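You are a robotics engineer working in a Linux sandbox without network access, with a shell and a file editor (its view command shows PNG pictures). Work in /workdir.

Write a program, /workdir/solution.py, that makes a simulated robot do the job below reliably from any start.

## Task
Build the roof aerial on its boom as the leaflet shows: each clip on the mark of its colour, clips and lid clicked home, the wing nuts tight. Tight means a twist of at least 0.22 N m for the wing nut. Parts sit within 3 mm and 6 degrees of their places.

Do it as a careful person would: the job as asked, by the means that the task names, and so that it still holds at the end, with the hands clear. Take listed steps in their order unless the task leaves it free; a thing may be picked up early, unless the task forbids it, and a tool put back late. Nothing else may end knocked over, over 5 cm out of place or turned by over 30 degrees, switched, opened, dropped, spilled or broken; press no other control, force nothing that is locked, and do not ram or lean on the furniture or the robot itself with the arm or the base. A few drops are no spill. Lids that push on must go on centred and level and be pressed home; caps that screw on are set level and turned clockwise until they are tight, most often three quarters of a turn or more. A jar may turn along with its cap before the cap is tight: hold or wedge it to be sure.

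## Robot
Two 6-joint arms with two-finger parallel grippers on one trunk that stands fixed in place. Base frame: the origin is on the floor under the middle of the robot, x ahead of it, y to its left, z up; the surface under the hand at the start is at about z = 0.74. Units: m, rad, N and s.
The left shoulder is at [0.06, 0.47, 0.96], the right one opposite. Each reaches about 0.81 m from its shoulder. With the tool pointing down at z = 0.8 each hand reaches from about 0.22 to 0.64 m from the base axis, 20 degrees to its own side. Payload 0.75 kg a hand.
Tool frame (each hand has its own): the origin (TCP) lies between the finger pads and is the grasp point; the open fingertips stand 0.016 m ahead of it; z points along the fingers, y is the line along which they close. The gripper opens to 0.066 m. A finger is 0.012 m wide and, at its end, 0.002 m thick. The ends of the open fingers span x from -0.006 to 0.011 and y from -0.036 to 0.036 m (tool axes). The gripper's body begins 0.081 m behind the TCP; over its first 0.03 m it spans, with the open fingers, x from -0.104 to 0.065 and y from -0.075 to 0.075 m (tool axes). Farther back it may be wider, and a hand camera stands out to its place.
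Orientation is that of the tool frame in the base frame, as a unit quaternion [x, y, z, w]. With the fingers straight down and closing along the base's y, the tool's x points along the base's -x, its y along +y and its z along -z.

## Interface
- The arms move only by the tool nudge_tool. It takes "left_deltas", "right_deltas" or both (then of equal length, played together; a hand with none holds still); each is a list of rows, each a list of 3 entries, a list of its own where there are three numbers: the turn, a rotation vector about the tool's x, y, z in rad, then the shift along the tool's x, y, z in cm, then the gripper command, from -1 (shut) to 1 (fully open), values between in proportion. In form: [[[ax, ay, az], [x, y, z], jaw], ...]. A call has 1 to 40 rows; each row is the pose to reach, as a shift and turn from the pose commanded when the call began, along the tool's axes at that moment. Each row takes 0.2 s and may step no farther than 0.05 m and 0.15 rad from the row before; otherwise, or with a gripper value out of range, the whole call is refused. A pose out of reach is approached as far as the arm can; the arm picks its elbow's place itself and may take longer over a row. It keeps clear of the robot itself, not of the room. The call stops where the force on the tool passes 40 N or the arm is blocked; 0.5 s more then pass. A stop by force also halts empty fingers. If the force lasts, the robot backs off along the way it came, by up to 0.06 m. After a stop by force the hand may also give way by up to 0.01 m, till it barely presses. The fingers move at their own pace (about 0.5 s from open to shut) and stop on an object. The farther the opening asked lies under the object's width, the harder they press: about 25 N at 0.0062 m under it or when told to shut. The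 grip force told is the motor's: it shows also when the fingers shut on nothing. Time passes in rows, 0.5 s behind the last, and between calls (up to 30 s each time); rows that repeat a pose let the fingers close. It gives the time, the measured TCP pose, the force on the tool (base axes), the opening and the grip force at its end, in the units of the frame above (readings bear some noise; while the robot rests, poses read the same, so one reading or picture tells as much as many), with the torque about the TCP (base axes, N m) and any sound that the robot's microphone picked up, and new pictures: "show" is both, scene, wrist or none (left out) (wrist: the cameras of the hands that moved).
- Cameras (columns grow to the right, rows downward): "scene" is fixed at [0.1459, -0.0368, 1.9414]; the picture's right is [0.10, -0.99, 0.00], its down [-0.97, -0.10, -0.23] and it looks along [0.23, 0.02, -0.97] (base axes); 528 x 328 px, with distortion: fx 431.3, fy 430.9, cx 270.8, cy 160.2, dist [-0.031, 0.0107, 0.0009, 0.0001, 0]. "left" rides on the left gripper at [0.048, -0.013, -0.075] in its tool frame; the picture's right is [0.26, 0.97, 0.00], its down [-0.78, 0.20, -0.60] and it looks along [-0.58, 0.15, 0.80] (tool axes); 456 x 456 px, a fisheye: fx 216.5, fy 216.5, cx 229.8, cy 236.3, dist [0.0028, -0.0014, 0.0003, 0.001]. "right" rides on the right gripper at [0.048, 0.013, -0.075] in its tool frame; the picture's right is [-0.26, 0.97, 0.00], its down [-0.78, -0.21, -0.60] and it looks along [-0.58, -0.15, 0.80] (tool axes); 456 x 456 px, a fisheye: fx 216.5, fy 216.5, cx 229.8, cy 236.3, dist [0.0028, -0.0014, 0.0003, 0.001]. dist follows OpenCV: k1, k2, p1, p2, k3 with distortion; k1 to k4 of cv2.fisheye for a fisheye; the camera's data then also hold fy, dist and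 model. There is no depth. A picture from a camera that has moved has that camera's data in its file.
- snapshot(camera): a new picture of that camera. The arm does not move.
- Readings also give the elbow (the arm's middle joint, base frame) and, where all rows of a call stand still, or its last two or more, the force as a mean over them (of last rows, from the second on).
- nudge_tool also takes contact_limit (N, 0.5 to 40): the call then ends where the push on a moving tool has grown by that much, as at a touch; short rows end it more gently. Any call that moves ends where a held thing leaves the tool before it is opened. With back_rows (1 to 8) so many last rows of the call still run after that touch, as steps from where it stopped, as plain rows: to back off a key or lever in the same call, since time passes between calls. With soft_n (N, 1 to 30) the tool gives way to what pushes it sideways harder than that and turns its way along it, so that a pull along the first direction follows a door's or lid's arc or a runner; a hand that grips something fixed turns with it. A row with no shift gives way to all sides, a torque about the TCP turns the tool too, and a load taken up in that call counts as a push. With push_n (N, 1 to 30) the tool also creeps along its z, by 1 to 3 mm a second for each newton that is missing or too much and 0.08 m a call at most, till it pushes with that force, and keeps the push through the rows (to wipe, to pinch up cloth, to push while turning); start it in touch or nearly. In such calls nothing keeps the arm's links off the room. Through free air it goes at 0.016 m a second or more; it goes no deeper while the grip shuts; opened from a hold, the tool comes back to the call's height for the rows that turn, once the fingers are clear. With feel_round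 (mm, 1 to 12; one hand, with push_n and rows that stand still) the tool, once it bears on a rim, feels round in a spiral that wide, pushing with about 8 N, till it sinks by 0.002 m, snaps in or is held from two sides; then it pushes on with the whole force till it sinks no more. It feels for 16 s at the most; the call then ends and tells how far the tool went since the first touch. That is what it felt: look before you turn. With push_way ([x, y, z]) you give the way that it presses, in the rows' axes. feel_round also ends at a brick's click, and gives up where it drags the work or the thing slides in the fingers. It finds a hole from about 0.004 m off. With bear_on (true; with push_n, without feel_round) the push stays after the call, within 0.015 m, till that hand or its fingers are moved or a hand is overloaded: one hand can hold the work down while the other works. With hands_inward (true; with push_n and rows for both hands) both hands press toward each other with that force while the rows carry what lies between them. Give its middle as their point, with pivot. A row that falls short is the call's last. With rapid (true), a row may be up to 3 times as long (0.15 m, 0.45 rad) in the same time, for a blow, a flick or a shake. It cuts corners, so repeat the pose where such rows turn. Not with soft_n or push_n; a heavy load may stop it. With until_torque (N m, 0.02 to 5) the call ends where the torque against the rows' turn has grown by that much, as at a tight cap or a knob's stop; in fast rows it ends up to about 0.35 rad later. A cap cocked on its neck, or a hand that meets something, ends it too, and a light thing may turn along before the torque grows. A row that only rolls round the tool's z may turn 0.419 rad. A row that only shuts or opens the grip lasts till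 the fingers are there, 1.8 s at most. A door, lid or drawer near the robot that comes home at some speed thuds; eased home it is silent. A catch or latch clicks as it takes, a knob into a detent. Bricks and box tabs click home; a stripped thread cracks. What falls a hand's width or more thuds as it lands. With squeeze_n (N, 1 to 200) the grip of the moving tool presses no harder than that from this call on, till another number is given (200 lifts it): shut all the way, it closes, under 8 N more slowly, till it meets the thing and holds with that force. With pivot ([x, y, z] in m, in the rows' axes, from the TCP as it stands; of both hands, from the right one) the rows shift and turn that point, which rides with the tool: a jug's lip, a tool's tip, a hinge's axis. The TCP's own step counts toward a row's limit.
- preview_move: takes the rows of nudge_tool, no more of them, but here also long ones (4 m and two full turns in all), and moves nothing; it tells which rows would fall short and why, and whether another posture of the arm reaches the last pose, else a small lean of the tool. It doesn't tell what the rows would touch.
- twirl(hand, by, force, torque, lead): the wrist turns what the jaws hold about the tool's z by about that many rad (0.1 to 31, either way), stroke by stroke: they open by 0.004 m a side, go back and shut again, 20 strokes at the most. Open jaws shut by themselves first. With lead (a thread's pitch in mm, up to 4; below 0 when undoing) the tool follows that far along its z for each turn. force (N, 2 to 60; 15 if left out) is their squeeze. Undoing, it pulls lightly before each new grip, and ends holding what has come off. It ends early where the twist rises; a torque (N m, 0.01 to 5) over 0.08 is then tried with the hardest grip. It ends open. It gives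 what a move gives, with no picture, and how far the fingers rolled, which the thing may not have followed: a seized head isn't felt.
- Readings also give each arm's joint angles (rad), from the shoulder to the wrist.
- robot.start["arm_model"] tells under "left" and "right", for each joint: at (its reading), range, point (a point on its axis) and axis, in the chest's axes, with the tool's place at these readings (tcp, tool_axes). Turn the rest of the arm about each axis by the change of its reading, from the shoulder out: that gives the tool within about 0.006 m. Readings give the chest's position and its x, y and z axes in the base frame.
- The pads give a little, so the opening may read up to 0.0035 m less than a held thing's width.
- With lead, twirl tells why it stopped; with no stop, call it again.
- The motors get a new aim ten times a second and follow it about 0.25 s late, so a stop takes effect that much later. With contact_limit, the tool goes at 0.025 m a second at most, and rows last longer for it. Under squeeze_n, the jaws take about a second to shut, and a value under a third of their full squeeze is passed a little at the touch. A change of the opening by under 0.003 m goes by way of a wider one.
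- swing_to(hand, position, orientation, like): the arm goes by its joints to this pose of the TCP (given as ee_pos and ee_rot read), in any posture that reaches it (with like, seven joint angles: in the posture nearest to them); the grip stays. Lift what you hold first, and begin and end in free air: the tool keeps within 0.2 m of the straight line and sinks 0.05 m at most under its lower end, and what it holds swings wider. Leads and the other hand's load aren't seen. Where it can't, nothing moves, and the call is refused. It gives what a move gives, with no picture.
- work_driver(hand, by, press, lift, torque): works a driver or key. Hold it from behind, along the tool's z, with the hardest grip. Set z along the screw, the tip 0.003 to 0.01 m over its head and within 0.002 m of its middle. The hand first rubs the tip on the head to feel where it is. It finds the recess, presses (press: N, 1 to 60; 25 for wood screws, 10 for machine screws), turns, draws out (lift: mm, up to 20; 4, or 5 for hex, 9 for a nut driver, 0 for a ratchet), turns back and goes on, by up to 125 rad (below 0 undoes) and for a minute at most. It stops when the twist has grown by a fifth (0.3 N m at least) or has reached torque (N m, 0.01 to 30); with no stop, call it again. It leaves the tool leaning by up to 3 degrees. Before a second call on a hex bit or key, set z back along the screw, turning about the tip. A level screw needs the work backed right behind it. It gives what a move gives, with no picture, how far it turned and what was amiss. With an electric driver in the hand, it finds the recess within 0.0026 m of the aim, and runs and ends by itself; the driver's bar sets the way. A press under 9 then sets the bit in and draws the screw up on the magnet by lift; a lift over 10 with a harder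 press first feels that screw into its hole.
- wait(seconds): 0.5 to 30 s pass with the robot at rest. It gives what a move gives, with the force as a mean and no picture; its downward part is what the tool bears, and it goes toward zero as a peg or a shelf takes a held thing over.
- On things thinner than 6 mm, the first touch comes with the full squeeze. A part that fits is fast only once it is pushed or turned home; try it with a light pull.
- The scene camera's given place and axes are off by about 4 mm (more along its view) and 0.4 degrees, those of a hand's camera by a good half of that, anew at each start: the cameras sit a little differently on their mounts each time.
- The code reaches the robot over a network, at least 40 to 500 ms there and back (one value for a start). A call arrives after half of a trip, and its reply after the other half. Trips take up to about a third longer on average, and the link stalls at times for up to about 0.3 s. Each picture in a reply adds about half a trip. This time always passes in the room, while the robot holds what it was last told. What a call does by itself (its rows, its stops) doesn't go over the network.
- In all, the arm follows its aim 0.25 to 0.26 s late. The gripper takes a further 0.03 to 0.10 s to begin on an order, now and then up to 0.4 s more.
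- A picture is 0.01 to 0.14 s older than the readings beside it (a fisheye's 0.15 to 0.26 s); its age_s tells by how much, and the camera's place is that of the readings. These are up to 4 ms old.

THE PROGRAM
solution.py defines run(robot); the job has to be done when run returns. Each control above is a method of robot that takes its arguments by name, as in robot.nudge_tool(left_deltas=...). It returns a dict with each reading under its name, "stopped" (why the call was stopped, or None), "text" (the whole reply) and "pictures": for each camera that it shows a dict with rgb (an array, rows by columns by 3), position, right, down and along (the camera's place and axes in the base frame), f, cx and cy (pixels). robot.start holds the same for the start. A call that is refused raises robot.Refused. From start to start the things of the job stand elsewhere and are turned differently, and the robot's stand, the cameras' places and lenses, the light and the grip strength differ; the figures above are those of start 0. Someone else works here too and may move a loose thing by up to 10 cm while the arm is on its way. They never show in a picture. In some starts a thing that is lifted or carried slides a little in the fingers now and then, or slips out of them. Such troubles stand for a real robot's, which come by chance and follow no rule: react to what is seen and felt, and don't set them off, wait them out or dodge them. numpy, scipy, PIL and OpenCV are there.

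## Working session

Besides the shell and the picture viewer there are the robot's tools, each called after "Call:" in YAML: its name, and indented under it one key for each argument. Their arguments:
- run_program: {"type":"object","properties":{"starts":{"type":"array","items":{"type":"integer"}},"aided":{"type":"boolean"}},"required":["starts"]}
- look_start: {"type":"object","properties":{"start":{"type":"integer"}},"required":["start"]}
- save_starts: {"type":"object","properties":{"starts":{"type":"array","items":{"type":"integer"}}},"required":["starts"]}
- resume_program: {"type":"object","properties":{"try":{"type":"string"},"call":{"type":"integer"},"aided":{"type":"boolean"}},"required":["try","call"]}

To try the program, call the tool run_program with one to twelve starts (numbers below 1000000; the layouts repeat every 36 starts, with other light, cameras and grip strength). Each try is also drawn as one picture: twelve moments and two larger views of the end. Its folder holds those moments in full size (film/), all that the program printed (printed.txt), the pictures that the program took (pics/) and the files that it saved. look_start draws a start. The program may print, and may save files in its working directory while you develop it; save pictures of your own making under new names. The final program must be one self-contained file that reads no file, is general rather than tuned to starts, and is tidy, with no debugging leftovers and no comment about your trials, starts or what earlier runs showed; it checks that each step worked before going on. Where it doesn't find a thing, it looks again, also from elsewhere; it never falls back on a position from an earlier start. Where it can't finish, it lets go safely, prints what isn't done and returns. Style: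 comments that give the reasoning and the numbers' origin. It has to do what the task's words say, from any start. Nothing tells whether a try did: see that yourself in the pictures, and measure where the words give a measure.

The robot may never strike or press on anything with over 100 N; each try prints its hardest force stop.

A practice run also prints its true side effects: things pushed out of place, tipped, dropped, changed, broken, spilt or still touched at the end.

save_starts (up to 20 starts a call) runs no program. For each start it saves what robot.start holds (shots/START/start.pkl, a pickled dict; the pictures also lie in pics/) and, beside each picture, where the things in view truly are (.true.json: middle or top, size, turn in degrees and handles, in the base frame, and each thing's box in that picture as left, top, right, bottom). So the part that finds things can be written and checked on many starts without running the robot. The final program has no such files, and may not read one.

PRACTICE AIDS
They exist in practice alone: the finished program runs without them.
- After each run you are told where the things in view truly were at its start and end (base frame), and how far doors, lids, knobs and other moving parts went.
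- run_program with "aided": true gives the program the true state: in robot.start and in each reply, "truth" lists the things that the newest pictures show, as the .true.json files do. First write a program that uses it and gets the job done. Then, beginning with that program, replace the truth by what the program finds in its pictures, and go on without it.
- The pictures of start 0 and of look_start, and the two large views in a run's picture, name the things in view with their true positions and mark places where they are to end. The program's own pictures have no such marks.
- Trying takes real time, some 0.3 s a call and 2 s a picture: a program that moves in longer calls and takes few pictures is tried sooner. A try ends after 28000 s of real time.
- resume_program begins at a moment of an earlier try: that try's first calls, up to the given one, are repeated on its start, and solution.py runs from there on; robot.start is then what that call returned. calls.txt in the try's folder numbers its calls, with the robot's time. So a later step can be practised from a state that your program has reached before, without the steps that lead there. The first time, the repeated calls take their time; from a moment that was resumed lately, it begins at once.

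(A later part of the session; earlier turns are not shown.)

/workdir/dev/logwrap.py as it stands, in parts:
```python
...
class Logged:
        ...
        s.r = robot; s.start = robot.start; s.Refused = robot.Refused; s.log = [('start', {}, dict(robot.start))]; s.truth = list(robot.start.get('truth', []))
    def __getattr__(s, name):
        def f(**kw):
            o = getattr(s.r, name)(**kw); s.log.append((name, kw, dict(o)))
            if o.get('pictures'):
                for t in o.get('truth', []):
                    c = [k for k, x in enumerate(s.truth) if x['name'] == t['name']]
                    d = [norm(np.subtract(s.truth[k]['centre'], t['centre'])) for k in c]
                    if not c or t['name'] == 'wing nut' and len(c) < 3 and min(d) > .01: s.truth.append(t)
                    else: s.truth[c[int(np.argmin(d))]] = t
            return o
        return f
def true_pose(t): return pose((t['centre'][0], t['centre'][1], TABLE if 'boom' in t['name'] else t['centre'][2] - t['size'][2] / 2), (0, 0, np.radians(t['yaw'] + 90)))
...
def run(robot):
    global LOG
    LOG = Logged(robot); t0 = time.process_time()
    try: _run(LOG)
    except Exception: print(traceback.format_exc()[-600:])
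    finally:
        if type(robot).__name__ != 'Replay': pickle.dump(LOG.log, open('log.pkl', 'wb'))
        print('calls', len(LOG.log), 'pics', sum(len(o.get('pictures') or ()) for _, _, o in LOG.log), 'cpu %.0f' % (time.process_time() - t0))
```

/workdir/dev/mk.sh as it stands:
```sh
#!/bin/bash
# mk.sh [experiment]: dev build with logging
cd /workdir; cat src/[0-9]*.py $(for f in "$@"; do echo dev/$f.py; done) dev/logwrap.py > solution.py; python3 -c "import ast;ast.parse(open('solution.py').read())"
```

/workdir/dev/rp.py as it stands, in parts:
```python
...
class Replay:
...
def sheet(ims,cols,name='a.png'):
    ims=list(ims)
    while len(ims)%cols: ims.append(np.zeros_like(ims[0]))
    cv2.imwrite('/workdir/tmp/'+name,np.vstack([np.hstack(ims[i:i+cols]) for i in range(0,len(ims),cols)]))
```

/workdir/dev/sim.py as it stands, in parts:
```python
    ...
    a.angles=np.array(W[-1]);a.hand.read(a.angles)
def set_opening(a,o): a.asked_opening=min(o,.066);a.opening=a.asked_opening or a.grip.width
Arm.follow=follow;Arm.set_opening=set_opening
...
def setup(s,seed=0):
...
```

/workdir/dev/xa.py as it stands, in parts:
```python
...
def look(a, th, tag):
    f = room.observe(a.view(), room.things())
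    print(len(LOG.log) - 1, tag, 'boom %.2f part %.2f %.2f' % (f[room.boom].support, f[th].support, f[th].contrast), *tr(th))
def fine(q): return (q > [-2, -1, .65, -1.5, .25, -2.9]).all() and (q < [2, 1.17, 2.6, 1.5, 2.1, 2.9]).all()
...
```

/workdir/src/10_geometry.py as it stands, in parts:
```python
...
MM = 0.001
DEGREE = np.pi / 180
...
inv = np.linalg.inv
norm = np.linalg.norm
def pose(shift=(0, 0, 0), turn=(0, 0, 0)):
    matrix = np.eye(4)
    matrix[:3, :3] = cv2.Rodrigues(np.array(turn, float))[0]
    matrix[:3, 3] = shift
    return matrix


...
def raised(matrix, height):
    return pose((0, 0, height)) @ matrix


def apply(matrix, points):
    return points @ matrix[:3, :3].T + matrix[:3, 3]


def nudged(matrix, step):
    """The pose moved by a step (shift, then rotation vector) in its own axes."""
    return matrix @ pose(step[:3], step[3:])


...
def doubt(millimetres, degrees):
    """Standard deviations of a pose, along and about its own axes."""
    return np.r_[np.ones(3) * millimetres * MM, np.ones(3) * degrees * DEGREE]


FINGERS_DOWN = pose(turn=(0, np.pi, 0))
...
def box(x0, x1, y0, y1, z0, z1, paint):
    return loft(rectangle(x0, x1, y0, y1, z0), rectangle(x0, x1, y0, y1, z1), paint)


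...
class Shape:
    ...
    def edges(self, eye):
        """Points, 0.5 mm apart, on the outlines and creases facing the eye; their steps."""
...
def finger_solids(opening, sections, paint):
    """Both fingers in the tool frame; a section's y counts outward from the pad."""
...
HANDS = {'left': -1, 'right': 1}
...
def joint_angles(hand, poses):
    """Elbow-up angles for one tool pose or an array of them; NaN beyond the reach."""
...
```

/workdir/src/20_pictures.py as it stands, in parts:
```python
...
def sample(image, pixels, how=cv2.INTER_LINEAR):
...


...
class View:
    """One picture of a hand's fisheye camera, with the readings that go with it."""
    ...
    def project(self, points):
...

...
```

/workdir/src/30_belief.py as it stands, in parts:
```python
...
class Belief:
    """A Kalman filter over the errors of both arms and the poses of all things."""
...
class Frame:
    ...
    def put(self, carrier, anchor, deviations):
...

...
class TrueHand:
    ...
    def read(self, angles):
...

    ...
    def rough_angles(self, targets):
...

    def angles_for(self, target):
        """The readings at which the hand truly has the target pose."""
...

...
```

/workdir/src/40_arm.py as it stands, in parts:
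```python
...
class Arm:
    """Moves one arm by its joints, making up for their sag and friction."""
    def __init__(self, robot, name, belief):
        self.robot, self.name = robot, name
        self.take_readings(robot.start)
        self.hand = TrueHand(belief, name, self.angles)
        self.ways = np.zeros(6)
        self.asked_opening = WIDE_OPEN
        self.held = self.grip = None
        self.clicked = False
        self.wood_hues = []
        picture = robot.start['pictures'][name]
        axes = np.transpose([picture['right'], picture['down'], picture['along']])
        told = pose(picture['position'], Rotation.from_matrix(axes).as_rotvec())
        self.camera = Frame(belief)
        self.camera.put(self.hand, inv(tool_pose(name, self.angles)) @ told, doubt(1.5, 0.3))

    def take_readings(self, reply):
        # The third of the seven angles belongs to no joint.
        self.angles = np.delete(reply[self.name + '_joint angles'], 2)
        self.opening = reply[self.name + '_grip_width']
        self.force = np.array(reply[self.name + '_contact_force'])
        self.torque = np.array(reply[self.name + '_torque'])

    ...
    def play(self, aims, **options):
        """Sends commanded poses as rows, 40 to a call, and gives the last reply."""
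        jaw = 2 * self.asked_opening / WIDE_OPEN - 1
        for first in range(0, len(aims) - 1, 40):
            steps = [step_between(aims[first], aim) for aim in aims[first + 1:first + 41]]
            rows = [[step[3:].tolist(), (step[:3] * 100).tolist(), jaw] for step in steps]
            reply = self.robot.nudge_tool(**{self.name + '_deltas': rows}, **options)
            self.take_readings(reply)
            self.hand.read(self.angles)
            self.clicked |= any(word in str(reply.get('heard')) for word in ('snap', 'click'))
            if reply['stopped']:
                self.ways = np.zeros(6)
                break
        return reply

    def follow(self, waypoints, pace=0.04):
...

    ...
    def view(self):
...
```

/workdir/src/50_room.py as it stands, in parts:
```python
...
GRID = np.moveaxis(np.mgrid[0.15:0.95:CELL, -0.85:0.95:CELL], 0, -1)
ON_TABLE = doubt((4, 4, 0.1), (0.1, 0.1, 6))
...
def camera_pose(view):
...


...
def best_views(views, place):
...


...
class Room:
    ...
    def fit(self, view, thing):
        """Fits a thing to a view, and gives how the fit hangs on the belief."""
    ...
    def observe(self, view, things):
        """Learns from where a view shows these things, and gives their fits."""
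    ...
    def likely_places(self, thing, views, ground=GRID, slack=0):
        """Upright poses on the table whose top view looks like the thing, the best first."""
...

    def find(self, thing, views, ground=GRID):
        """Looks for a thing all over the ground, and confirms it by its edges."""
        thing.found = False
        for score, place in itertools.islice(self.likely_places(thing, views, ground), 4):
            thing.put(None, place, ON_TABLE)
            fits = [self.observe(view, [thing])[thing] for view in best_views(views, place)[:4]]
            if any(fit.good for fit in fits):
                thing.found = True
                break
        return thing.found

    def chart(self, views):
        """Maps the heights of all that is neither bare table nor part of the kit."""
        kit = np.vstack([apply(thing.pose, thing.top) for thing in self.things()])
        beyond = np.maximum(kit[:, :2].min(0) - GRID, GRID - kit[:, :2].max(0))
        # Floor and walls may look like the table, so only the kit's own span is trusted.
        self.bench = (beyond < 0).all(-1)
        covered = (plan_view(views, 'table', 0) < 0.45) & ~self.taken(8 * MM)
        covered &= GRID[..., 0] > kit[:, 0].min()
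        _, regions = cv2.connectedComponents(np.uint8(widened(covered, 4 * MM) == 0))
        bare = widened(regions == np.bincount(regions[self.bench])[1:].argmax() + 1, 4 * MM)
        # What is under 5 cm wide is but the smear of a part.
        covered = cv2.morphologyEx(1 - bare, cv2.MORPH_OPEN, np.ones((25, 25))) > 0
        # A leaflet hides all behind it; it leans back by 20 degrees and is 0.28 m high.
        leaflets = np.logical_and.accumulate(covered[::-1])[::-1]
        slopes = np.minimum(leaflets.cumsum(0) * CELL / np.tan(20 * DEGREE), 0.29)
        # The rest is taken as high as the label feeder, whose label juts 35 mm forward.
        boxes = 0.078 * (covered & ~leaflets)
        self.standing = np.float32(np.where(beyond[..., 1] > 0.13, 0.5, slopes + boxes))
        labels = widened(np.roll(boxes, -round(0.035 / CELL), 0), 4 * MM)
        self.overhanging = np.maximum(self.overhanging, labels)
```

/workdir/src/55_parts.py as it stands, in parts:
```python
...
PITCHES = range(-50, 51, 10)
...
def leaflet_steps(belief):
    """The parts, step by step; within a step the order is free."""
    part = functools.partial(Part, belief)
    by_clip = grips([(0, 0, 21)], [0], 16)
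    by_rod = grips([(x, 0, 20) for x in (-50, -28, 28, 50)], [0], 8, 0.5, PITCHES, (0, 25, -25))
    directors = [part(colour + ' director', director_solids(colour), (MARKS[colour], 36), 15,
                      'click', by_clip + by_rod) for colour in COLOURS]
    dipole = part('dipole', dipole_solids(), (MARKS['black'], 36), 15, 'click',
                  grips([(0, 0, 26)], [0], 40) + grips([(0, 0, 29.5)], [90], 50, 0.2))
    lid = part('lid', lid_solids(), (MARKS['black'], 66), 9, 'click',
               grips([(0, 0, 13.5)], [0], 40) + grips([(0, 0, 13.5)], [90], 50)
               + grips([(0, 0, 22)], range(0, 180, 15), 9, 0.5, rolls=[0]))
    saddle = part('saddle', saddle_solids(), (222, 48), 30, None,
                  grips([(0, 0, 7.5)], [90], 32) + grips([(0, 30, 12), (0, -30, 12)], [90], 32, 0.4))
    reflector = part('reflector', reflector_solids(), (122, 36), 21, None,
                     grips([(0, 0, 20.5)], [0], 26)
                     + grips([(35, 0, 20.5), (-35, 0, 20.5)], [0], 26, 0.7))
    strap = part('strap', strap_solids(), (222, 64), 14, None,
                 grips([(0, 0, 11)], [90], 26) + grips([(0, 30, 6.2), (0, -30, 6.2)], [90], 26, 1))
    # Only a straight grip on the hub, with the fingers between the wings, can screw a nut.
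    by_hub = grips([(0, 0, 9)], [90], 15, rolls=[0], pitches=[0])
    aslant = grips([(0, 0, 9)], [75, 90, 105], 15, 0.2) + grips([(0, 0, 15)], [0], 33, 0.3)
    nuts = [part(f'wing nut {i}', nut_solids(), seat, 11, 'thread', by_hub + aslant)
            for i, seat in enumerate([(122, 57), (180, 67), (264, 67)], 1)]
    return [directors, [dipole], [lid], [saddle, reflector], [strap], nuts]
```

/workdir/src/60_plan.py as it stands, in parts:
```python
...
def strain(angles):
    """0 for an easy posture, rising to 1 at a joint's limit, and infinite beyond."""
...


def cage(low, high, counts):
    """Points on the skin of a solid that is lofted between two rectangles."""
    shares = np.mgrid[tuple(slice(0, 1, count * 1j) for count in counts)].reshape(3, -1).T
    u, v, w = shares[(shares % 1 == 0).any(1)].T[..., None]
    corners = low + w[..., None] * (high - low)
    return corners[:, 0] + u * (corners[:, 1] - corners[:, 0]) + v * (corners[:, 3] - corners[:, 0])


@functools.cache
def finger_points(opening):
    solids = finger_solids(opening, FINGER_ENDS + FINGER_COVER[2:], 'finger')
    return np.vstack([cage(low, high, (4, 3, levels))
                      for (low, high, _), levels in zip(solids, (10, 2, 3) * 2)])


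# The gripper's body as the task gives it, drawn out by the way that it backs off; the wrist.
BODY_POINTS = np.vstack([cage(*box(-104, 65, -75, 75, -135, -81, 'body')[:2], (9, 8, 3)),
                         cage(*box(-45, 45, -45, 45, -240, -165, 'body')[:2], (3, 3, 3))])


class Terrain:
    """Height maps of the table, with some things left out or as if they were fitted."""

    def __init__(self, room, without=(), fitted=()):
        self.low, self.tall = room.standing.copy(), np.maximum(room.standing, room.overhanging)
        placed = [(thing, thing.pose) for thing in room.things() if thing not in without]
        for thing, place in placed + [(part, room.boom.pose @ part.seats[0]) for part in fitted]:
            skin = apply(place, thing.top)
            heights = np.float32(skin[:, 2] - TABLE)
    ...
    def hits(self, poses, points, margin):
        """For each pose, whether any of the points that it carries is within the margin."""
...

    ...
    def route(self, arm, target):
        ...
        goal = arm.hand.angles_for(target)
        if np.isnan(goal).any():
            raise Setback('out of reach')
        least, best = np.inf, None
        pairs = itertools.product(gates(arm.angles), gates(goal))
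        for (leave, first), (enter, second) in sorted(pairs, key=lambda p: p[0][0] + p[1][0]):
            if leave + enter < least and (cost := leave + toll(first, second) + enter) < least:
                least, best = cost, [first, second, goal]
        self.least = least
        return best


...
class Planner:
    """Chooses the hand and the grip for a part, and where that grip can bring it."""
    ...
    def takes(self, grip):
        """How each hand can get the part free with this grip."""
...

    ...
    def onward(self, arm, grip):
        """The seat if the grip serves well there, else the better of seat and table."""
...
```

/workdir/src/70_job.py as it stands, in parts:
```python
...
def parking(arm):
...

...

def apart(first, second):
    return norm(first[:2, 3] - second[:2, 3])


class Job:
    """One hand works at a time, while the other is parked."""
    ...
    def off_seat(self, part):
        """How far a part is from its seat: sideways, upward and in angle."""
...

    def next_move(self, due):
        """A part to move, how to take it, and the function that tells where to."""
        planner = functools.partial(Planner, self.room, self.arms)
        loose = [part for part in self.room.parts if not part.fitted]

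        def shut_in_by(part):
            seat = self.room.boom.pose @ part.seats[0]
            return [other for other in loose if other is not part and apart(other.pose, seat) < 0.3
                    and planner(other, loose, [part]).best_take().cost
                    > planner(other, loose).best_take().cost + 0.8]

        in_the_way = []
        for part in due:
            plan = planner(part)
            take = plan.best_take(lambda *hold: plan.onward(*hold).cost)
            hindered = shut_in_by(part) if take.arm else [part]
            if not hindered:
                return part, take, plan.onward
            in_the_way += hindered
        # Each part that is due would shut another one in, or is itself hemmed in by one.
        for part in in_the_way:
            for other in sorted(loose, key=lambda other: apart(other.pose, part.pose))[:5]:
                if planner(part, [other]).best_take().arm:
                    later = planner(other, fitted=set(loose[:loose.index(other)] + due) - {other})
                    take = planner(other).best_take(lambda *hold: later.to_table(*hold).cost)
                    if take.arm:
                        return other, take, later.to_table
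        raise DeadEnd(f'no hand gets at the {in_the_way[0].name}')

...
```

```bash
cd /workdir/dev && cat > t6.py <<'EOF'
from sim import *
job=setup(int(sys.argv[1])%36,int(sys.argv[1])//36);p=[p for p in job.room.parts if sys.argv[2] in p.name][0];P=Planner(job.room,job.arms,p)
print(p.pose[:2,3]*1e3,[((w[-1]-w[0])[:2,3]*1e3).round() for w in P.ways_out]);n=0
for g in p.grips:
    for a in job.arms:
        h=(p.pose@g.pose)[None];s=max(strain(a.hand.rough_angles(raised(h,u)))[0] for u in(0,.045))
        if np.isfinite(s):
            f=P.terrain.hits(h,finger_points(g.width+.012),.002)[0];b=P.terrain.hits(h,BODY_POINTS,.01)[0];n+=1
            if n<25 or not(f or b):print(a.name,g.pose[:3,3]*1e3,h[0,:3,2]*100,h[0,:3,0]*100,g.width,'%.1f'%s,'F'*int(f),'B'*int(b),'' if f or b else ([round(t.cost,1) for t in P.takes(g)],P.onward(a,g).cost))
EOF
python3 t6.py 2 blue
```

```text
[613.  -5.] [array([20.,  0.]), array([19.,  5.]), array([17., 10.]), array([14., 14.]), array([10., 17.]), array([ 10., -17.]), array([ 14., -14.]), array([ 17., -10.]), array([19., -5.]), array([10., 39.])]
right [56.   3.6 30. ] [ 40.   33.9 -85.2] [91.4 -8.1 39.7] 0.008 0.1 F  
left [56.  -3.6 30. ] [ 44.3 -28.  -85.2] [89.4 20.7 39.7] 0.008 0.6 F  
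left [52.4 -4.2 31.6] [ 44.3 -28.  -85.2] [-89.4 -20.7 -39.7] 0.008 0.8 F  
right [52.4  4.2 31.6] [ 40.   33.9 -85.2] [-91.4   8.1 -39.7] 0.008 0.0 F  
right [34.   5.3 29.2] [ 39.   48.2 -78.5] [ 91.9 -14.8  36.6] 0.008 0.1 F B 
left [34.  -5.3 29.2] [ 45.3 -42.3 -78.5] [88.9 27.4 36.6] 0.008 0.2 F B 
left [30.4 -6.2 30.7] [ 45.3 -42.3 -78.5] [-88.9 -27.4 -36.6] 0.008 0.3 F B 
right [30.4  6.2 30.7] [ 39.   48.2 -78.5] [-91.9  14.8 -36.6] 0.008 0.0 F B 
right [56.   5.3 29.2] [ 39.   48.2 -78.5] [ 91.9 -14.8  36.6] 0.008 0.1 F B 
left [56.  -5.3 29.2] [ 45.3 -42.3 -78.5] [88.9 27.4 36.6] 0.008 0.1 F B 
left [52.4 -6.2 30.7] [ 45.3 -42.3 -78.5] [-88.9 -27.4 -36.6] 0.008 0.0 F B 
right [52.4  6.2 30.7] [ 39.   48.2 -78.5] [-91.9  14.8 -36.6] 0.008 0.0 F B 
left [34.  -6.8 28.1] [ 46.2 -55.2 -69.4] [88.5 33.4 32.4] 0.008 0.4 F B 
left [30.4 -7.9 29.4] [ 46.2 -55.2 -69.4] [-88.5 -33.4 -32.4] 0.008 0.2 F B 
right [30.4  7.9 29.4] [ 38.1  61.1 -69.4] [-92.3  20.8 -32.4] 0.008 0.0 F B 
left [56.  -6.8 28.1] [ 46.2 -55.2 -69.4] [88.5 33.4 32.4] 0.008 0.9 F B 
left [52.4 -7.9 29.4] [ 46.2 -55.2 -69.4] [-88.5 -33.4 -32.4] 0.008 0.8 F B 
right [52.4  7.9 29.4] [ 38.1  61.1 -69.4] [-92.3  20.8 -32.4] 0.008 0.1 F B 
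left [30.4 -9.4 27.9] [ 47.  -66.3 -58.3] [-88.2 -38.6 -27.2] 0.008 0.8 F B 
right [30.4  9.4 27.9] [ 37.3  72.2 -58.3] [-92.7  26.  -27.2] 0.008 0.0 F B 
right [56.   8.1 26.8] [ 37.3  72.2 -58.3] [ 92.7 -26.   27.2] 0.008 0.1 F B 
right [52.4  9.4 27.9] [ 37.3  72.2 -58.3] [-92.7  26.  -27.2] 0.008 0.0 F B 
```

```bash
cd /workdir && cat > dev/x5.py <<'EOF'
def run(robot):
    belief = Belief(); L, R = [Arm(robot, h, belief) for h in HANDS]
    for a in (L, R): a.follow([a.hand.angles_for(parking(a))])
    R.follow([joint_angles('right', pose((.33, -.12, .98), (0, 0, 1.0)) @ pose(turn=(0, -.95, 0)) @ FINGERS_DOWN)])
    for yaw in (1.0, 1.0 - np.pi / 2, 1.0 - np.pi):
        L.follow([joint_angles('left', pose((.43, .06, .9), (0, 0, yaw)) @ FINGERS_DOWN)]); R.view()
EOF
dev/mk.sh x5; cd dev; python3 -c "
from rp import *
np.set_printoptions(precision=2)
print(joint_angles('right', pose((.33, -.12, .98), (0, 0, 1.0)) @ pose(turn=(0, -.95, 0)) @ FINGERS_DOWN))
print(joint_angles('right', pose((.43, -.13, .98), (0, 0, 1.57)) @ pose(turn=(0, -.8, 0)) @ FINGERS_DOWN))
for y in (1.57,0,-1.57):print(joint_angles('left', pose((.43, .08, .9), (0, 0, y)) @ FINGERS_DOWN))
"; cd ..; sed -i 's/pose((.33, -.12, .98), (0, 0, 1.0)) @ pose(turn=(0, -.95, 0))/pose((.43, -.13, .98), (0, 0, 1.57)) @ pose(turn=(0, -.8, 0))/; s/(1.0, 1.0 - np.pi \/ 2, 1.0 - np.pi)/(1.57, 0, -1.57)/; s/(.43, .06, .9)/(.43, .08, .9)/' dev/x5.py; dev/mk.sh x5
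```

```text
[ 0.86 -0.09  2.26  1.31  0.11 -1.38]
[ 0.49  0.28  1.67  0.88  0.96 -1.53]
[ 0.81  0.71  1.02 -0.    1.41  2.38]
[ 0.81  0.71  1.02 -0.    1.41  0.81]
[ 0.81  0.71  1.02  0.    1.41 -0.76]
```

Call:
run_program:
  starts: [38]
  aided: true

```text
start 38: the program ran to its end; ended at 21 s after 9 calls; force stops 0; side effects: none; picture: runs/020_start38/film.png
truly, at the start (base frame, m): flat reflector middle [0.597, 0.276, 0.75], turned -180.0 degrees; mast saddle middle [0.551, 0.605, 0.748], turned -94.0 degrees; mast strap middle [0.719, 0.379, 0.747], turned 160.0 degrees; red director middle [0.532, -0.306, 0.753], turned -3.0 degrees; orange director middle [0.379, -0.264, 0.753], turned -176.0 degrees; yellow director middle [0.733, -0.315, 0.753], turned 171.0 degrees; green director middle [0.431, -0.309, 0.753], turned -4.0 degrees; blue director middle [0.613, -0.005, 0.753], turned 94.0 degrees; purple director middle [0.489, -0.255, 0.753], turned 3.0 degrees; white director middle [0.628, -0.331, 0.753], turned 24.0 degrees; folded dipole middle [0.451, 0.357, 0.758], turned -19.0 degrees; dipole lid middle [0.658, 0.116, 0.752], turned -18.0 degrees; wing nut middle [0.463, 0.053, 0.751], turned -119.0 degrees; wing nut middle [0.458, 0.203, 0.751], turned 136.0 degrees; wing nut middle [0.552, 0.454, 0.751], turned 84.0 degrees; aerial boom middle [0.535, 0.11, 0.792], turned -90.0 degrees
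truly, at the end (base frame, m): flat reflector middle [0.597, 0.276, 0.75], turned -180.0 degrees; mast saddle middle [0.551, 0.605, 0.748], turned -94.0 degrees; mast strap middle [0.719, 0.379, 0.747], turned 160.0 degrees; red director middle [0.532, -0.306, 0.753], turned -3.0 degrees; orange director middle [0.379, -0.264, 0.753], turned -176.0 degrees; yellow director middle [0.733, -0.315, 0.753], turned 171.0 degrees; green director middle [0.431, -0.309, 0.753], turned -4.0 degrees; blue director middle [0.613, -0.005, 0.753], turned 94.0 degrees; purple director middle [0.489, -0.255, 0.753], turned 3.0 degrees; white director middle [0.628, -0.331, 0.753], turned 24.0 degrees; folded dipole middle [0.451, 0.357, 0.758], turned -19.0 degrees; dipole lid middle [0.658, 0.116, 0.752], turned -18.0 degrees; wing nut middle [0.463, 0.053, 0.751], turned -119.0 degrees; wing nut middle [0.458, 0.203, 0.751], turned 136.0 degrees; wing nut middle [0.552, 0.454, 0.751], turned 84.0 degrees; aerial boom middle [0.535, 0.11, 0.792], turned -90.0 degrees
calls 10 pics 6 cpu 0
```

```bash
cd /workdir/dev && cat > t7.py <<'EOF'
from rp import *
robot=Replay('020_start38');room,arms,V,T=pickle.load(open('../tmp/019_start38.pk','rb'));L,R=arms;I=[]
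for n,k,o in robot.L[1:]:
    if n!='snapshot':
        for a in arms:a.take_readings(o);a.hand.read(a.angles)
        continue
    v=View(R,o['pictures']['right']);M=inv(R.camera.pose)@L.hand.pose;e=inv(M)[:3,3];ax=int(abs(e[0])>abs(e[1]));print(e*1e3,'xy'[ax])
    Z,U=np.mgrid[-220:30:.5,-125:125:.5];P=np.zeros(Z.shape+(3,));P[...,ax]=U*MM;P[...,2]=Z*MM
    im=np.uint8(255*(np.clip(sample(v.rgb,v.project(apply(M,P)),cv2.INTER_CUBIC),0,255)/255)**.6)[...,::-1].copy()
    for u in range(-120,121,20):
        for z in range(-200,21,20): cv2.circle(im,((u+125)*2,(z+220)*2),1+(u%100==0 and z%100==0)*2,(0,255,255),-1)
    I.append(im)
sheet(I,3)
EOF
python3 t7.py
```

```text
[ 296.9   -3.3 -108.9] y
[  -4.4 -297.2 -104. ] x
[-294.6    2.6 -104.2] y
```

View /workdir/tmp/a.png

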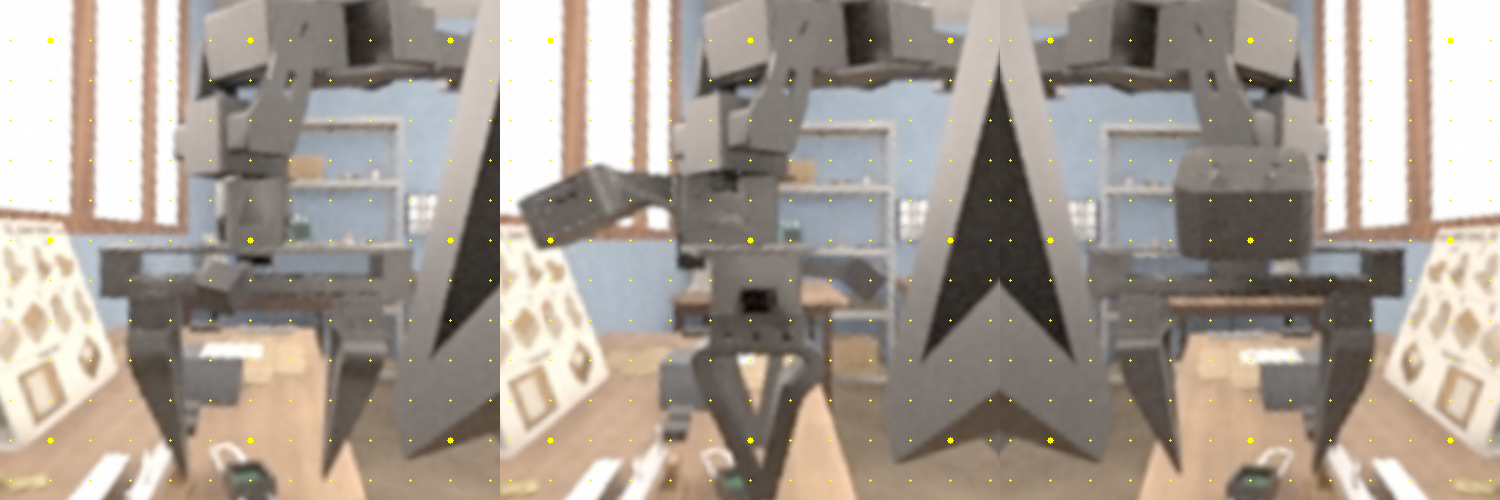

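```bash
cd /workdir && python3 - <<'EOF'
p='/workdir/src/60_plan.py';t=open(p).read()
a=t.index("@functools.cache\ndef finger_points");b=t.index("class Terrain")
t=t[:a]+'''@functools.cache
def finger_points(opening):
    sections = (-3, 8.5, 0, 2, 16), (-26, 26, 5, 26, -42), (-21, 21, 5, 28, -76)
    return np.vstack([cage(solid, (4, 3, levels)) for solid, levels
                      in zip(finger_solids(opening, sections, 'finger'), (10, 3) * 2)])


# The fingers' rail, the brackets on both sides of it, and the wrist. They fill the spans
# that the task gives; their shape is as the other hand's camera shows it.
BODY_POINTS = np.vstack([cage(box(*span, 'body'), counts) for span, counts in (
    ((-22, 22, -75, 75, -115, -78), (3, 9, 3)), ((36, 65, -26, 26, -110, -76), (3, 4, 3)),
    ((-118, -36, -26, 26, -158, -99), (5, 4, 4)), ((-38, 38, -38, 38, -245, -140), (3, 3, 4)))])


'''+t[b:]
t=t.replace('''def cage(low, high, counts):
    """Points on the skin of a solid that is lofted between two rectangles."""
''','''def cage(solid, counts):
    """Points on the skin of a solid that is lofted between two rectangles."""
    low, high, _ = solid
''').replace("        self.least = least\n","")
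open(p,'w').write(t)
p='/workdir/src/55_parts.py';t=open(p).read()
t=t.replace("0.5, PITCHES, (0, 25, -25))","0.5,\n                   rolls=PITCHES, pitches=range(-30, 31, 15))")
open(p,'w').write(t)
p='/workdir/src/50_room.py';t=open(p).read()
a=t.index("    def find(self");b=t.index("    def chart")
t=t[:a]+'''    def find_boom(self, views):
        """Finds the boom in single views, for only through it do the views come to agree."""
        boom, middle = self.boom, GRID[50:300, 200:700]
        guesses = [guess for view in views if abs(camera_pose(view)[1, 3]) < 0.22 for guess
                   in itertools.islice(self.likely_places(boom, [view], middle, 8 * MM), 1)]
        for _, place in sorted(guesses, key=lambda guess: -guess[0]):
            boom.put(None, place, doubt((20, 20, 0.1), (0.05, 0.05, 4)))
            nearest = sorted(views, key=lambda view: apart(camera_pose(view), place))
            boom.found = sum(self.observe(view, [boom])[boom].good for view in nearest) >= 4
            if boom.found:
                break
        return boom.found

    def find(self, thing, views):
        """Looks for a thing all over the table, and confirms it by its edges."""
        thing.found = False
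        for _, place in itertools.islice(self.likely_places(thing, views), 4):
            thing.put(None, place, ON_TABLE)
            fits = [self.observe(view, [thing])[thing] for view in best_views(views, place)[:4]]
            if any(fit.good for fit in fits):
                thing.found = True
                break
        return thing.found

'''+t[b:]
open(p,'w').write(t)
p='/workdir/src/70_job.py';t=open(p).read()
ap='''def apart(first, second):
    return norm(first[:2, 3] - second[:2, 3])


'''
t=t.replace(ap,'');open(p,'w').write(t)
p='/workdir/src/10_geometry.py';t=open(p).read()
t=t.replace('def nudged(',ap+'def nudged(');open(p,'w').write(t)
EOF
dev/mk.sh; cd dev; (timeout 570 python3 sim.py 2 3 4 5 7 8 9 & timeout 570 python3 sim.py 10 12 13 14 22 29 33; wait)
```

```text
10 ok 60s 20 red:R20 ora:R12w16> gre:R10s4 lid:R10s5> blu:R23w16> n2:L30w33> sad:L0s5 n1:L10w15>
2 FAIL no hand gets at the blue director 76s 11 red:R0> red:L10 yel:R30w8> yel:R0> yel:L30 gre:R30 pur:R10 n1:L20w15> ora:R0> ora:L30
3 ok 58s 20 red:R20 yel:R10 blu:R0w8s6> pur:R30w8> whi:R0w8s8> n1:L23w15s4> n3:L20w15> str:L10
12 ok 111s 20 ora:R30 yel:R36w8> yel:R20 gre:R10 blu:R12w16> whi:R15w8s4> pur:R10s6 n1:L10w15> red:R0> red:L10
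4 ok 85s 20 lid:R40w9> red:R30 ora:R10 blu:R20w8> n2:L0w33> dip:L10 lid:L10 n1:L32w33> n3:L20w15>
13 ok 80s 20 red:R10> red:L10 ora:R30 pur:R23w16> lid:R50w9> yel:R20 gre:R10 blu:R20 n1:L20w33> n3:L0> ref:L0s8
5 ok 48s 19 red:R0> ora:R20 yel:R30 lid:L0> n3:L0> n1:L10w15>
14 FAIL no hand gets at the purple director 32s 8 red:R40 ora:R30 yel:R20 gre:R10 blu:R12w16> whi:R20w8s4>
7 ok 55s 17 red:R10 ora:R10 gre:R20 pur:R0s6 n2:R10w33s4> n3:L0> dip:L20 lid:L20s4
8 ok 58s 18 red:R10 blu:R10 gre:R40> lid:L10s6> dip:L20 lid:L20 sad:L10 n2:L10w33>
22 ok 120s 22 red:R0w8> red:L10 pur:R20 n3:R23w15> ora:R20 yel:R15w8s8> n2:L0> lid:L10 ref:L16w26s15> n1:R16w15> n3:R0>
9 ok 67s 21 red:R0> red:L10 ora:R30 yel:R33w8> yel:R20 gre:R10 blu:R12w16> n3:L0> lid:L20 n1:L0> ref:L20 n2:L10w15>
29 ok 66s 20 red:R0> red:L10 ora:R30 yel:R30w8> yel:R20 gre:R10 whi:R42w8> n1:L0> ref:L16w26s6>
33 ok 85s 20 red:R25w8> ora:R0> ora:L10 yel:L20 gre:R20 blu:R10 n2:L10w15> ref:L10s14 str:L30w26> n3:L30w33>
```

```bash
cd /workdir && cat > dev/trace.py <<'EOF'


# ---- dev only: trace
TR = []
def say(*a):
    TR.append('%d ' % (BASE + len(LOG.log) - 1) + ' '.join(str(x) for x in a))
    if type(LOG.r).__name__ == 'Replay': print(TR[-1])
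    else: open('trace.txt', 'a').write(TR[-1] + '\n')
BASE = 0
def truly(job, th):
    T = LOG.log[-1][2].get('truth') or []
    c = apply(th.pose, (th.shape.low + th.shape.high) / 2)
    t = min((t for t in T if t['name'].endswith(th.name.rstrip(' 123'))), key=lambda t: norm(t['centre'] - c), default=None)
    b = next((t for t in LOG.truth if 'boom' in t['name']), None)
    if not t or not b: return ''
    e = apply(inv(job.room.boom.pose), c); r = apply(inv(true_pose(b)), np.array(t['centre']))
    return 'true %s %s/%s err %s %.0f/%.0f' % ((r * 1e3).round(), t['yaw'], t['tilt'], (e - r) * 1e3, (np.arctan2(th.pose[1, 0], th.pose[0, 0]) / DEGREE - t['yaw']) % 180 - 90, np.arccos(min(1, th.pose[2, 2])) / DEGREE)
def wrap(cls, name, before=None, after=None):
    f = getattr(cls, name)
    def g(*a, **k):
        if before: before(*a, **k)
        try: r = f(*a, **k)
        except (Setback, DeadEnd) as e:
            if name in ('move', 'build'): say('!!!', name, e)
            raise
        if after: after(r, *a, **k)
        return r
    setattr(cls, name, g)
FITS = {}
def save(j, *a):
    if type(LOG.r).__name__ == 'Replay': return
    def plain(f): return dict(carrier=f.carrier and ('boom' if f.carrier is j.room.boom else 'hand'), anchor=f.anchor, found=f.found, fitted=getattr(f, 'fitted', 0))
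    pickle.dump(dict(values=j.room.belief.values, cov=j.room.belief.covariance, things=[plain(t) for t in [j.room.boom] + j.room.parts], arm=j.arms.index(j.arm),
        maps=zlib.compress(pickle.dumps((j.room.bench, j.room.standing, j.room.overhanging))), arms=[({k: getattr(a, k) for k in ('angles', 'ways', 'asked_opening', 'opening', 'wood_hues')}, a.camera.anchor) for a in j.arms]), open('state%d.pk' % (BASE + len(LOG.log) - 1), 'wb'))
def load(j, S):
    j.room.belief.values, j.room.belief.covariance = S['values'], S['cov']; j.arm = j.arms[S['arm']]
    j.room.bench, j.room.standing, j.room.overhanging = pickle.loads(zlib.decompress(S['maps']))
    for t, d in zip([j.room.boom] + j.room.parts, S['things']): t.__dict__.update(d); t.carrier = d['carrier'] and j.room.boom
    for a, (d, c) in zip(j.arms, S['arms']): a.__dict__.update(d); a.camera.anchor = c; a.hand.angles = a.angles
import zlib
wrap(Room, 'observe', after=lambda r, *a: FITS.update(r))
wrap(Room, 'find', after=lambda r, room, th, v: (not r or len(v) < 16) and say('find', th.name, r, r and th.pose[:3, 3] * 1e3))
wrap(Job, 'next_move', before=save)
wrap(Job, 'build')
wrap(Job, 'move', before=lambda j, p, t, c: say('== t%.0f' % LOG.last('clock'), p.name, t.arm.name, 'tilt %.0f w%.0f firm %d slide %d cost %.1f' % (np.degrees(np.arccos(-t.grip.pose[2, 2])), t.grip.width * 1e3, t.grip.firm, len(t.way_out), t.cost)))
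wrap(Job, 'look', after=lambda r, j, p, d: say('  look' if r else '  BADLOOK', 'held' if j.arm.held else 'free', 'w%.1f' % (j.arm.opening * 1e3), 'boom %.2f part %.2f %.2f' % (FITS[j.room.boom].support, FITS[p].support, FITS[p].contrast), truly(j, p), 'off %s' % (np.array(j.off_seat(p)) / (MM, MM, DEGREE)) if j.off_seat(p)[0] < .02 else ''))
wrap(Job, 'press', after=lambda r, j, p: say('  press', r, 'click', j.arm.clicked, 'Fz', [o[j.arm.name + '_contact_force'][2] for n, k, o in LOG.log[-6:] if n == 'nudge_tool'], np.array(j.off_seat(p)) / (MM, MM, DEGREE)))
wrap(Job, 'screw', after=lambda r, j, p: say('  tight', [o[j.arm.name + '_torque'][2] for n, k, o in LOG.log[-8:]]))
wrap(Arm, 'play', after=lambda r, a, *x, **k: (r['stopped'] or r.get('heard')) and say('  *', r.get('heard'), (r['stopped'] or '')[:80]))
EOF
python3 - <<'EOF'
p='/workdir/dev/logwrap.py';t=open(p).read()
t=t.replace("    def __getattr__","    def last(s, key): return next(o[key] for _, _, o in s.log[::-1] if key in o)\n    def __getattr__")
t=t.replace("'cpu %.0f' % (time.process_time() - t0))","'cpu %.0f' % (time.process_time() - t0), 'wall %.0f' % (time.time() - w0))").replace("t0 = time.process_time()\n","t0 = time.process_time(); w0 = time.time()\n")
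open(p,'w').write(t)
EOF
dev/mk.sh trace
```

```text
(no output)
```

Call:
run_program:
  starts: [37,51,52,59]
  aided: true

```text
start 37: the program ran to its end; ended at 1050 s after 627 calls; force stops 1, the hardest at 40 N; side effects: ae nut0 is still touched; picture: runs/021_start37/film.png
truly, at the start (base frame, m): flat reflector middle [0.489, 0.35, 0.75], turned -91.0 degrees; mast saddle middle [0.319, 0.524, 0.748], turned -170.0 degrees; mast strap middle [0.509, 0.528, 0.747], turned 153.0 degrees; red director middle [0.321, -0.177, 0.753], turned 15.0 degrees; orange director middle [0.276, -0.395, 0.753], turned 1.0 degrees; yellow director middle [0.538, -0.373, 0.753], turned 2.0 degrees; green director middle [0.385, -0.446, 0.753], turned 3.0 degrees; blue director middle [0.68, -0.167, 0.753], turned -84.0 degrees; purple director middle [0.461, -0.386, 0.753], turned -145.0 degrees; white director middle [0.666, -0.302, 0.753], turned -98.0 degrees; folded dipole middle [0.43, 0.416, 0.758], turned -89.0 degrees; dipole lid middle [0.528, -0.047, 0.752], turned -88.0 degrees; wing nut middle [0.303, 0.21, 0.751], turned 53.0 degrees; wing nut middle [0.515, 0.176, 0.751], turned 77.0 degrees; wing nut middle [0.318, 0.017, 0.751], turned -108.0 degrees; aerial boom middle [0.435, 0.01, 0.792], turned -90.0 degrees
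truly, at the end (base frame, m): flat reflector middle [0.436, 0.131, 0.786], turned -90.0 degrees; mast saddle middle [0.436, 0.232, 0.796], turned 90.0 degrees; mast strap middle [0.436, 0.231, 0.811], turned 90.0 degrees; red director middle [0.435, 0.01, 0.79], turned 90.0 degrees; orange director middle [0.435, -0.034, 0.79], turned -90.0 degrees; yellow director middle [0.435, -0.078, 0.79], turned -90.0 degrees; green director middle [0.435, -0.122, 0.79], turned 90.0 degrees; blue director middle [0.435, -0.166, 0.79], turned -90.0 degrees; purple director middle [0.435, -0.21, 0.79], turned -90.0 degrees; white director middle [0.435, -0.254, 0.79], turned -90.0 degrees; folded dipole middle [0.435, 0.07, 0.794], turned -90.0 degrees; dipole lid middle [0.435, 0.07, 0.819], turned -90.0 degrees; wing nut middle [0.3, 0.435, 0.99], turned 0.0 degrees; wing nut middle [0.515, 0.176, 0.751], turned 77.0 degrees; wing nut middle [0.318, 0.017, 0.751], turned -108.0 degrees; address label middle [0.399, 0.645, 0.815], turned -90.0 degrees
Trying the red director again: it is not where it was.
Trying the blue director again: it has moved.
Trying the dipole again: stopped in row 1 (left hand): the held thing left the tool; the commanded pose is now the measured one.
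Trying the strap again: stopped in row 1 (left hand): the held thing left the tool; the commanded pose is now the measured one.
Trying the wing nut 2 again: it has moved.
Trying the wing nut 1 again: it is not seen in the hand.
Trying the wing nut 1 again: it is not seen in the hand.
Trying the wing nut 1 again: it is not seen in the hand.
Trying the wing nut 1 again: it is not seen in the hand.
Stopped: it is not seen in the hand. Not fitted: wing nut 1, wing nut 2, wing nut 3.
calls 628 pics 136 cpu 240 wall 999

start 51: the program ran to its end; ended at 1587 s after 940 calls; force stops 0; side effects: ae nut0 is still touched; picture: runs/021_start51/film.png
truly, at the start (base frame, m): flat reflector middle [0.435, 0.345, 0.75], turned -90.0 degrees; mast saddle middle [0.317, 0.531, 0.748], turned 173.0 degrees; mast strap middle [0.633, 0.301, 0.747], turned -73.0 degrees; red director middle [0.385, -0.446, 0.753], turned 0.0 degrees; orange director middle [0.356, -0.319, 0.753], turned -88.0 degrees; yellow director middle [0.447, -0.458, 0.753], turned -10.0 degrees; green director middle [0.312, -0.212, 0.753], turned -143.0 degrees; blue director middle [0.628, -0.348, 0.753], turned 122.0 degrees; purple director middle [0.501, -0.206, 0.753], turned -9.0 degrees; white director middle [0.551, -0.024, 0.753], turned -13.0 degrees; folded dipole middle [0.446, 0.438, 0.758], turned 88.0 degrees; dipole lid middle [0.356, -0.045, 0.752], turned 62.0 degrees; wing nut middle [0.578, 0.387, 0.751], turned 4.0 degrees; wing nut middle [0.524, 0.141, 0.751], turned 128.0 degrees; wing nut middle [0.283, 0.243, 0.751], turned 76.0 degrees; aerial boom middle [0.435, 0.01, 0.792], turned -90.0 degrees
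truly, at the end (base frame, m): flat reflector middle [0.435, 0.131, 0.786], turned -90.0 degrees; mast saddle middle [0.435, 0.231, 0.796], turned 90.0 degrees; mast strap middle [0.435, 0.231, 0.811], turned 90.0 degrees; red director middle [0.435, 0.01, 0.79], turned 90.0 degrees; orange director middle [0.435, -0.034, 0.79], turned -90.0 degrees; yellow director middle [0.435, -0.078, 0.79], turned -89.0 degrees; green director middle [0.435, -0.122, 0.79], turned 90.0 degrees; blue director middle [0.435, -0.166, 0.79], turned 91.0 degrees; purple director middle [0.435, -0.21, 0.79], turned -89.0 degrees; white director middle [0.435, -0.254, 0.79], turned -89.0 degrees; folded dipole middle [0.435, 0.07, 0.794], turned 89.0 degrees; dipole lid middle [0.435, 0.07, 0.819], turned 90.0 degrees; wing nut middle [0.304, 0.442, 0.989], turned 1.0 degrees; wing nut middle [0.435, 0.132, 0.808], turned 119.0 degrees; wing nut middle [0.283, 0.243, 0.751], turned 76.0 degrees; address label middle [0.399, 0.645, 0.815], turned -90.0 degrees
Trying the white director again: it is not seen in the hand.
Trying the yellow director again: out of reach.
Trying the wing nut 1 again: it is not seen in the hand.
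Trying the wing nut 1 again: it is not seen in the hand.
Trying the wing nut 1 again: it does not sit right.
Trying the wing nut 2 again: it is not seen in the hand.
Stopped: it is not seen in the hand. Not fitted: wing nut 1, wing nut 2, wing nut 3.
calls 941 pics 177 cpu 224 wall 1409

start 52: the program ran to its end; ended at 985 s after 519 calls; force stops 0; side effects: none; picture: runs/021_start52/film.png
truly, at the start (base frame, m): flat reflector middle [0.438, 0.359, 0.75], turned -85.0 degrees; mast saddle middle [0.353, 0.53, 0.748], turned 11.0 degrees; mast strap middle [0.491, 0.522, 0.747], turned 175.0 degrees; red director middle [0.445, -0.415, 0.753], turned 3.0 degrees; orange director middle [0.341, -0.224, 0.753], turned 110.0 degrees; yellow director middle [0.507, -0.335, 0.753], turned -16.0 degrees; green director middle [0.304, -0.36, 0.753], turned 23.0 degrees; blue director middle [0.543, -0.535, 0.753], turned 7.0 degrees; purple director middle [0.399, -0.374, 0.753], turned -6.0 degrees; white director middle [0.627, -0.298, 0.753], turned -85.0 degrees; folded dipole middle [0.417, 0.446, 0.758], turned -97.0 degrees; dipole lid middle [0.54, 0.219, 0.752], turned 117.0 degrees; wing nut middle [0.359, -0.093, 0.751], turned -4.0 degrees; wing nut middle [0.637, 0.313, 0.751], turned -16.0 degrees; wing nut middle [0.287, 0.072, 0.751], turned 102.0 degrees; aerial boom middle [0.435, 0.01, 0.792], turned -90.0 degrees
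truly, at the end (base frame, m): flat reflector middle [0.438, 0.359, 0.75], turned -86.0 degrees; mast strap middle [0.491, 0.522, 0.747], turned 175.0 degrees; red director middle [0.435, 0.01, 0.79], turned 90.0 degrees; orange director middle [0.435, -0.034, 0.79], turned 89.0 degrees; yellow director middle [0.435, -0.078, 0.79], turned -90.0 degrees; green director middle [0.435, -0.122, 0.79], turned -91.0 degrees; blue director middle [0.435, -0.166, 0.79], turned 90.0 degrees; purple director middle [0.435, -0.21, 0.79], turned -91.0 degrees; white director middle [0.435, -0.254, 0.79], turned -91.0 degrees; folded dipole middle [0.452, 0.444, 0.76], turned -105.0 degrees; dipole lid middle [0.54, 0.219, 0.752], turned 117.0 degrees; wing nut middle [0.284, -0.013, 0.751], turned 16.0 degrees; wing nut middle [0.637, 0.313, 0.751], turned -16.0 degrees; address label middle [0.399, 0.645, 0.815], turned -90.0 degrees; label feeder middle [0.436, 0.645, 0.777], turned -90.0 degrees; brown mailer right inner wall middle [0.397, 0.755, 0.741], turned to 0.0 degrees (shut 90.0, open 0.0)
truly, parts that move: brown mailer right inner wall turns from 90 (shut) to 0 (open) degrees: 0 at the start, 0 to 0 on the way, 0 at the end
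Trying the dipole again: stopped in row 9 (left hand): the held thing left the tool; the commanded pose is now the measured one.
Trying the dipole again: it is not where it was.
Trying the dipole again: it is not where it was.
Trying the dipole again: it is not where it was.
Trying the dipole again: it is not where it was.
Trying the dipole again: it is not where it was.
Trying the dipole again: it is not where it was.
Trying the dipole again: it is not where it was.
Trying the dipole again: it is not where it was.
Trying the dipole again: it is not where it was.
Trying the dipole again: it is not where it was.
Trying the dipole again: it is not where it was.
Stopped: the dipole was tried too often. Not fitted: dipole, lid, saddle, reflector, strap, wing nut 1, wing nut 2, wing nut 3.
calls 520 pics 139 cpu 225 wall 881

start 59: the program ran to its end; ended at 161 s after 70 calls; force stops 0; side effects: none; picture: runs/021_start59/film.png
truly, at the start (base frame, m): flat reflector middle [0.47, 0.4, 0.75], turned -89.0 degrees; mast saddle middle [0.588, 0.349, 0.748], turned -177.0 degrees; mast strap middle [0.581, 0.535, 0.747], turned 180.0 degrees; red director middle [0.411, -0.394, 0.753], turned 173.0 degrees; orange director middle [0.377, -0.101, 0.753], turned -154.0 degrees; yellow director middle [0.691, -0.265, 0.753], turned -10.0 degrees; green director middle [0.333, -0.336, 0.753], turned 153.0 degrees; blue director middle [0.577, -0.07, 0.753], turned 27.0 degrees; purple director middle [0.591, -0.291, 0.753], turned 131.0 degrees; white director middle [0.525, -0.475, 0.753], turned 51.0 degrees; folded dipole middle [0.485, 0.455, 0.758], turned -90.0 degrees; dipole lid middle [0.579, 0.114, 0.752], turned -31.0 degrees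; wing nut middle [0.364, 0.116, 0.751], turned 88.0 degrees; wing nut middle [0.469, 0.499, 0.751], turned -2.0 degrees; wing nut middle [0.756, 0.319, 0.751], turned -76.0 degrees; address label middle [0.449, 0.695, 0.815], turned -90.0 degrees
truly, at the end (base frame, m): flat reflector middle [0.47, 0.4, 0.75], turned -89.0 degrees; mast saddle middle [0.588, 0.349, 0.748], turned -177.0 degrees; mast strap middle [0.581, 0.535, 0.747], turned 180.0 degrees; red director middle [0.411, -0.394, 0.753], turned 173.0 degrees; orange director middle [0.377, -0.101, 0.753], turned -154.0 degrees; yellow director middle [0.691, -0.265, 0.753], turned -10.0 degrees; green director middle [0.333, -0.336, 0.753], turned 153.0 degrees; blue director middle [0.577, -0.07, 0.753], turned 27.0 degrees; purple director middle [0.591, -0.291, 0.753], turned 131.0 degrees; white director middle [0.525, -0.475, 0.753], turned 51.0 degrees; folded dipole middle [0.485, 0.455, 0.758], turned -90.0 degrees; dipole lid middle [0.579, 0.114, 0.752], turned -31.0 degrees; wing nut middle [0.469, 0.499, 0.751], turned -2.0 degrees; wing nut middle [0.756, 0.319, 0.751], turned -76.0 degrees; address label middle [0.449, 0.695, 0.815], turned -90.0 degrees; label feeder middle [0.486, 0.695, 0.777], turned -90.0 degrees
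Stopped: not found: wing nut 3. Not fitted: red director, orange director, yellow director, green director, blue director, purple director, white director, dipole, lid, saddle, reflector, strap, wing nut 1, wing nut 2, wing nut 3.
calls 71 pics 35 cpu 90 wall 251
```

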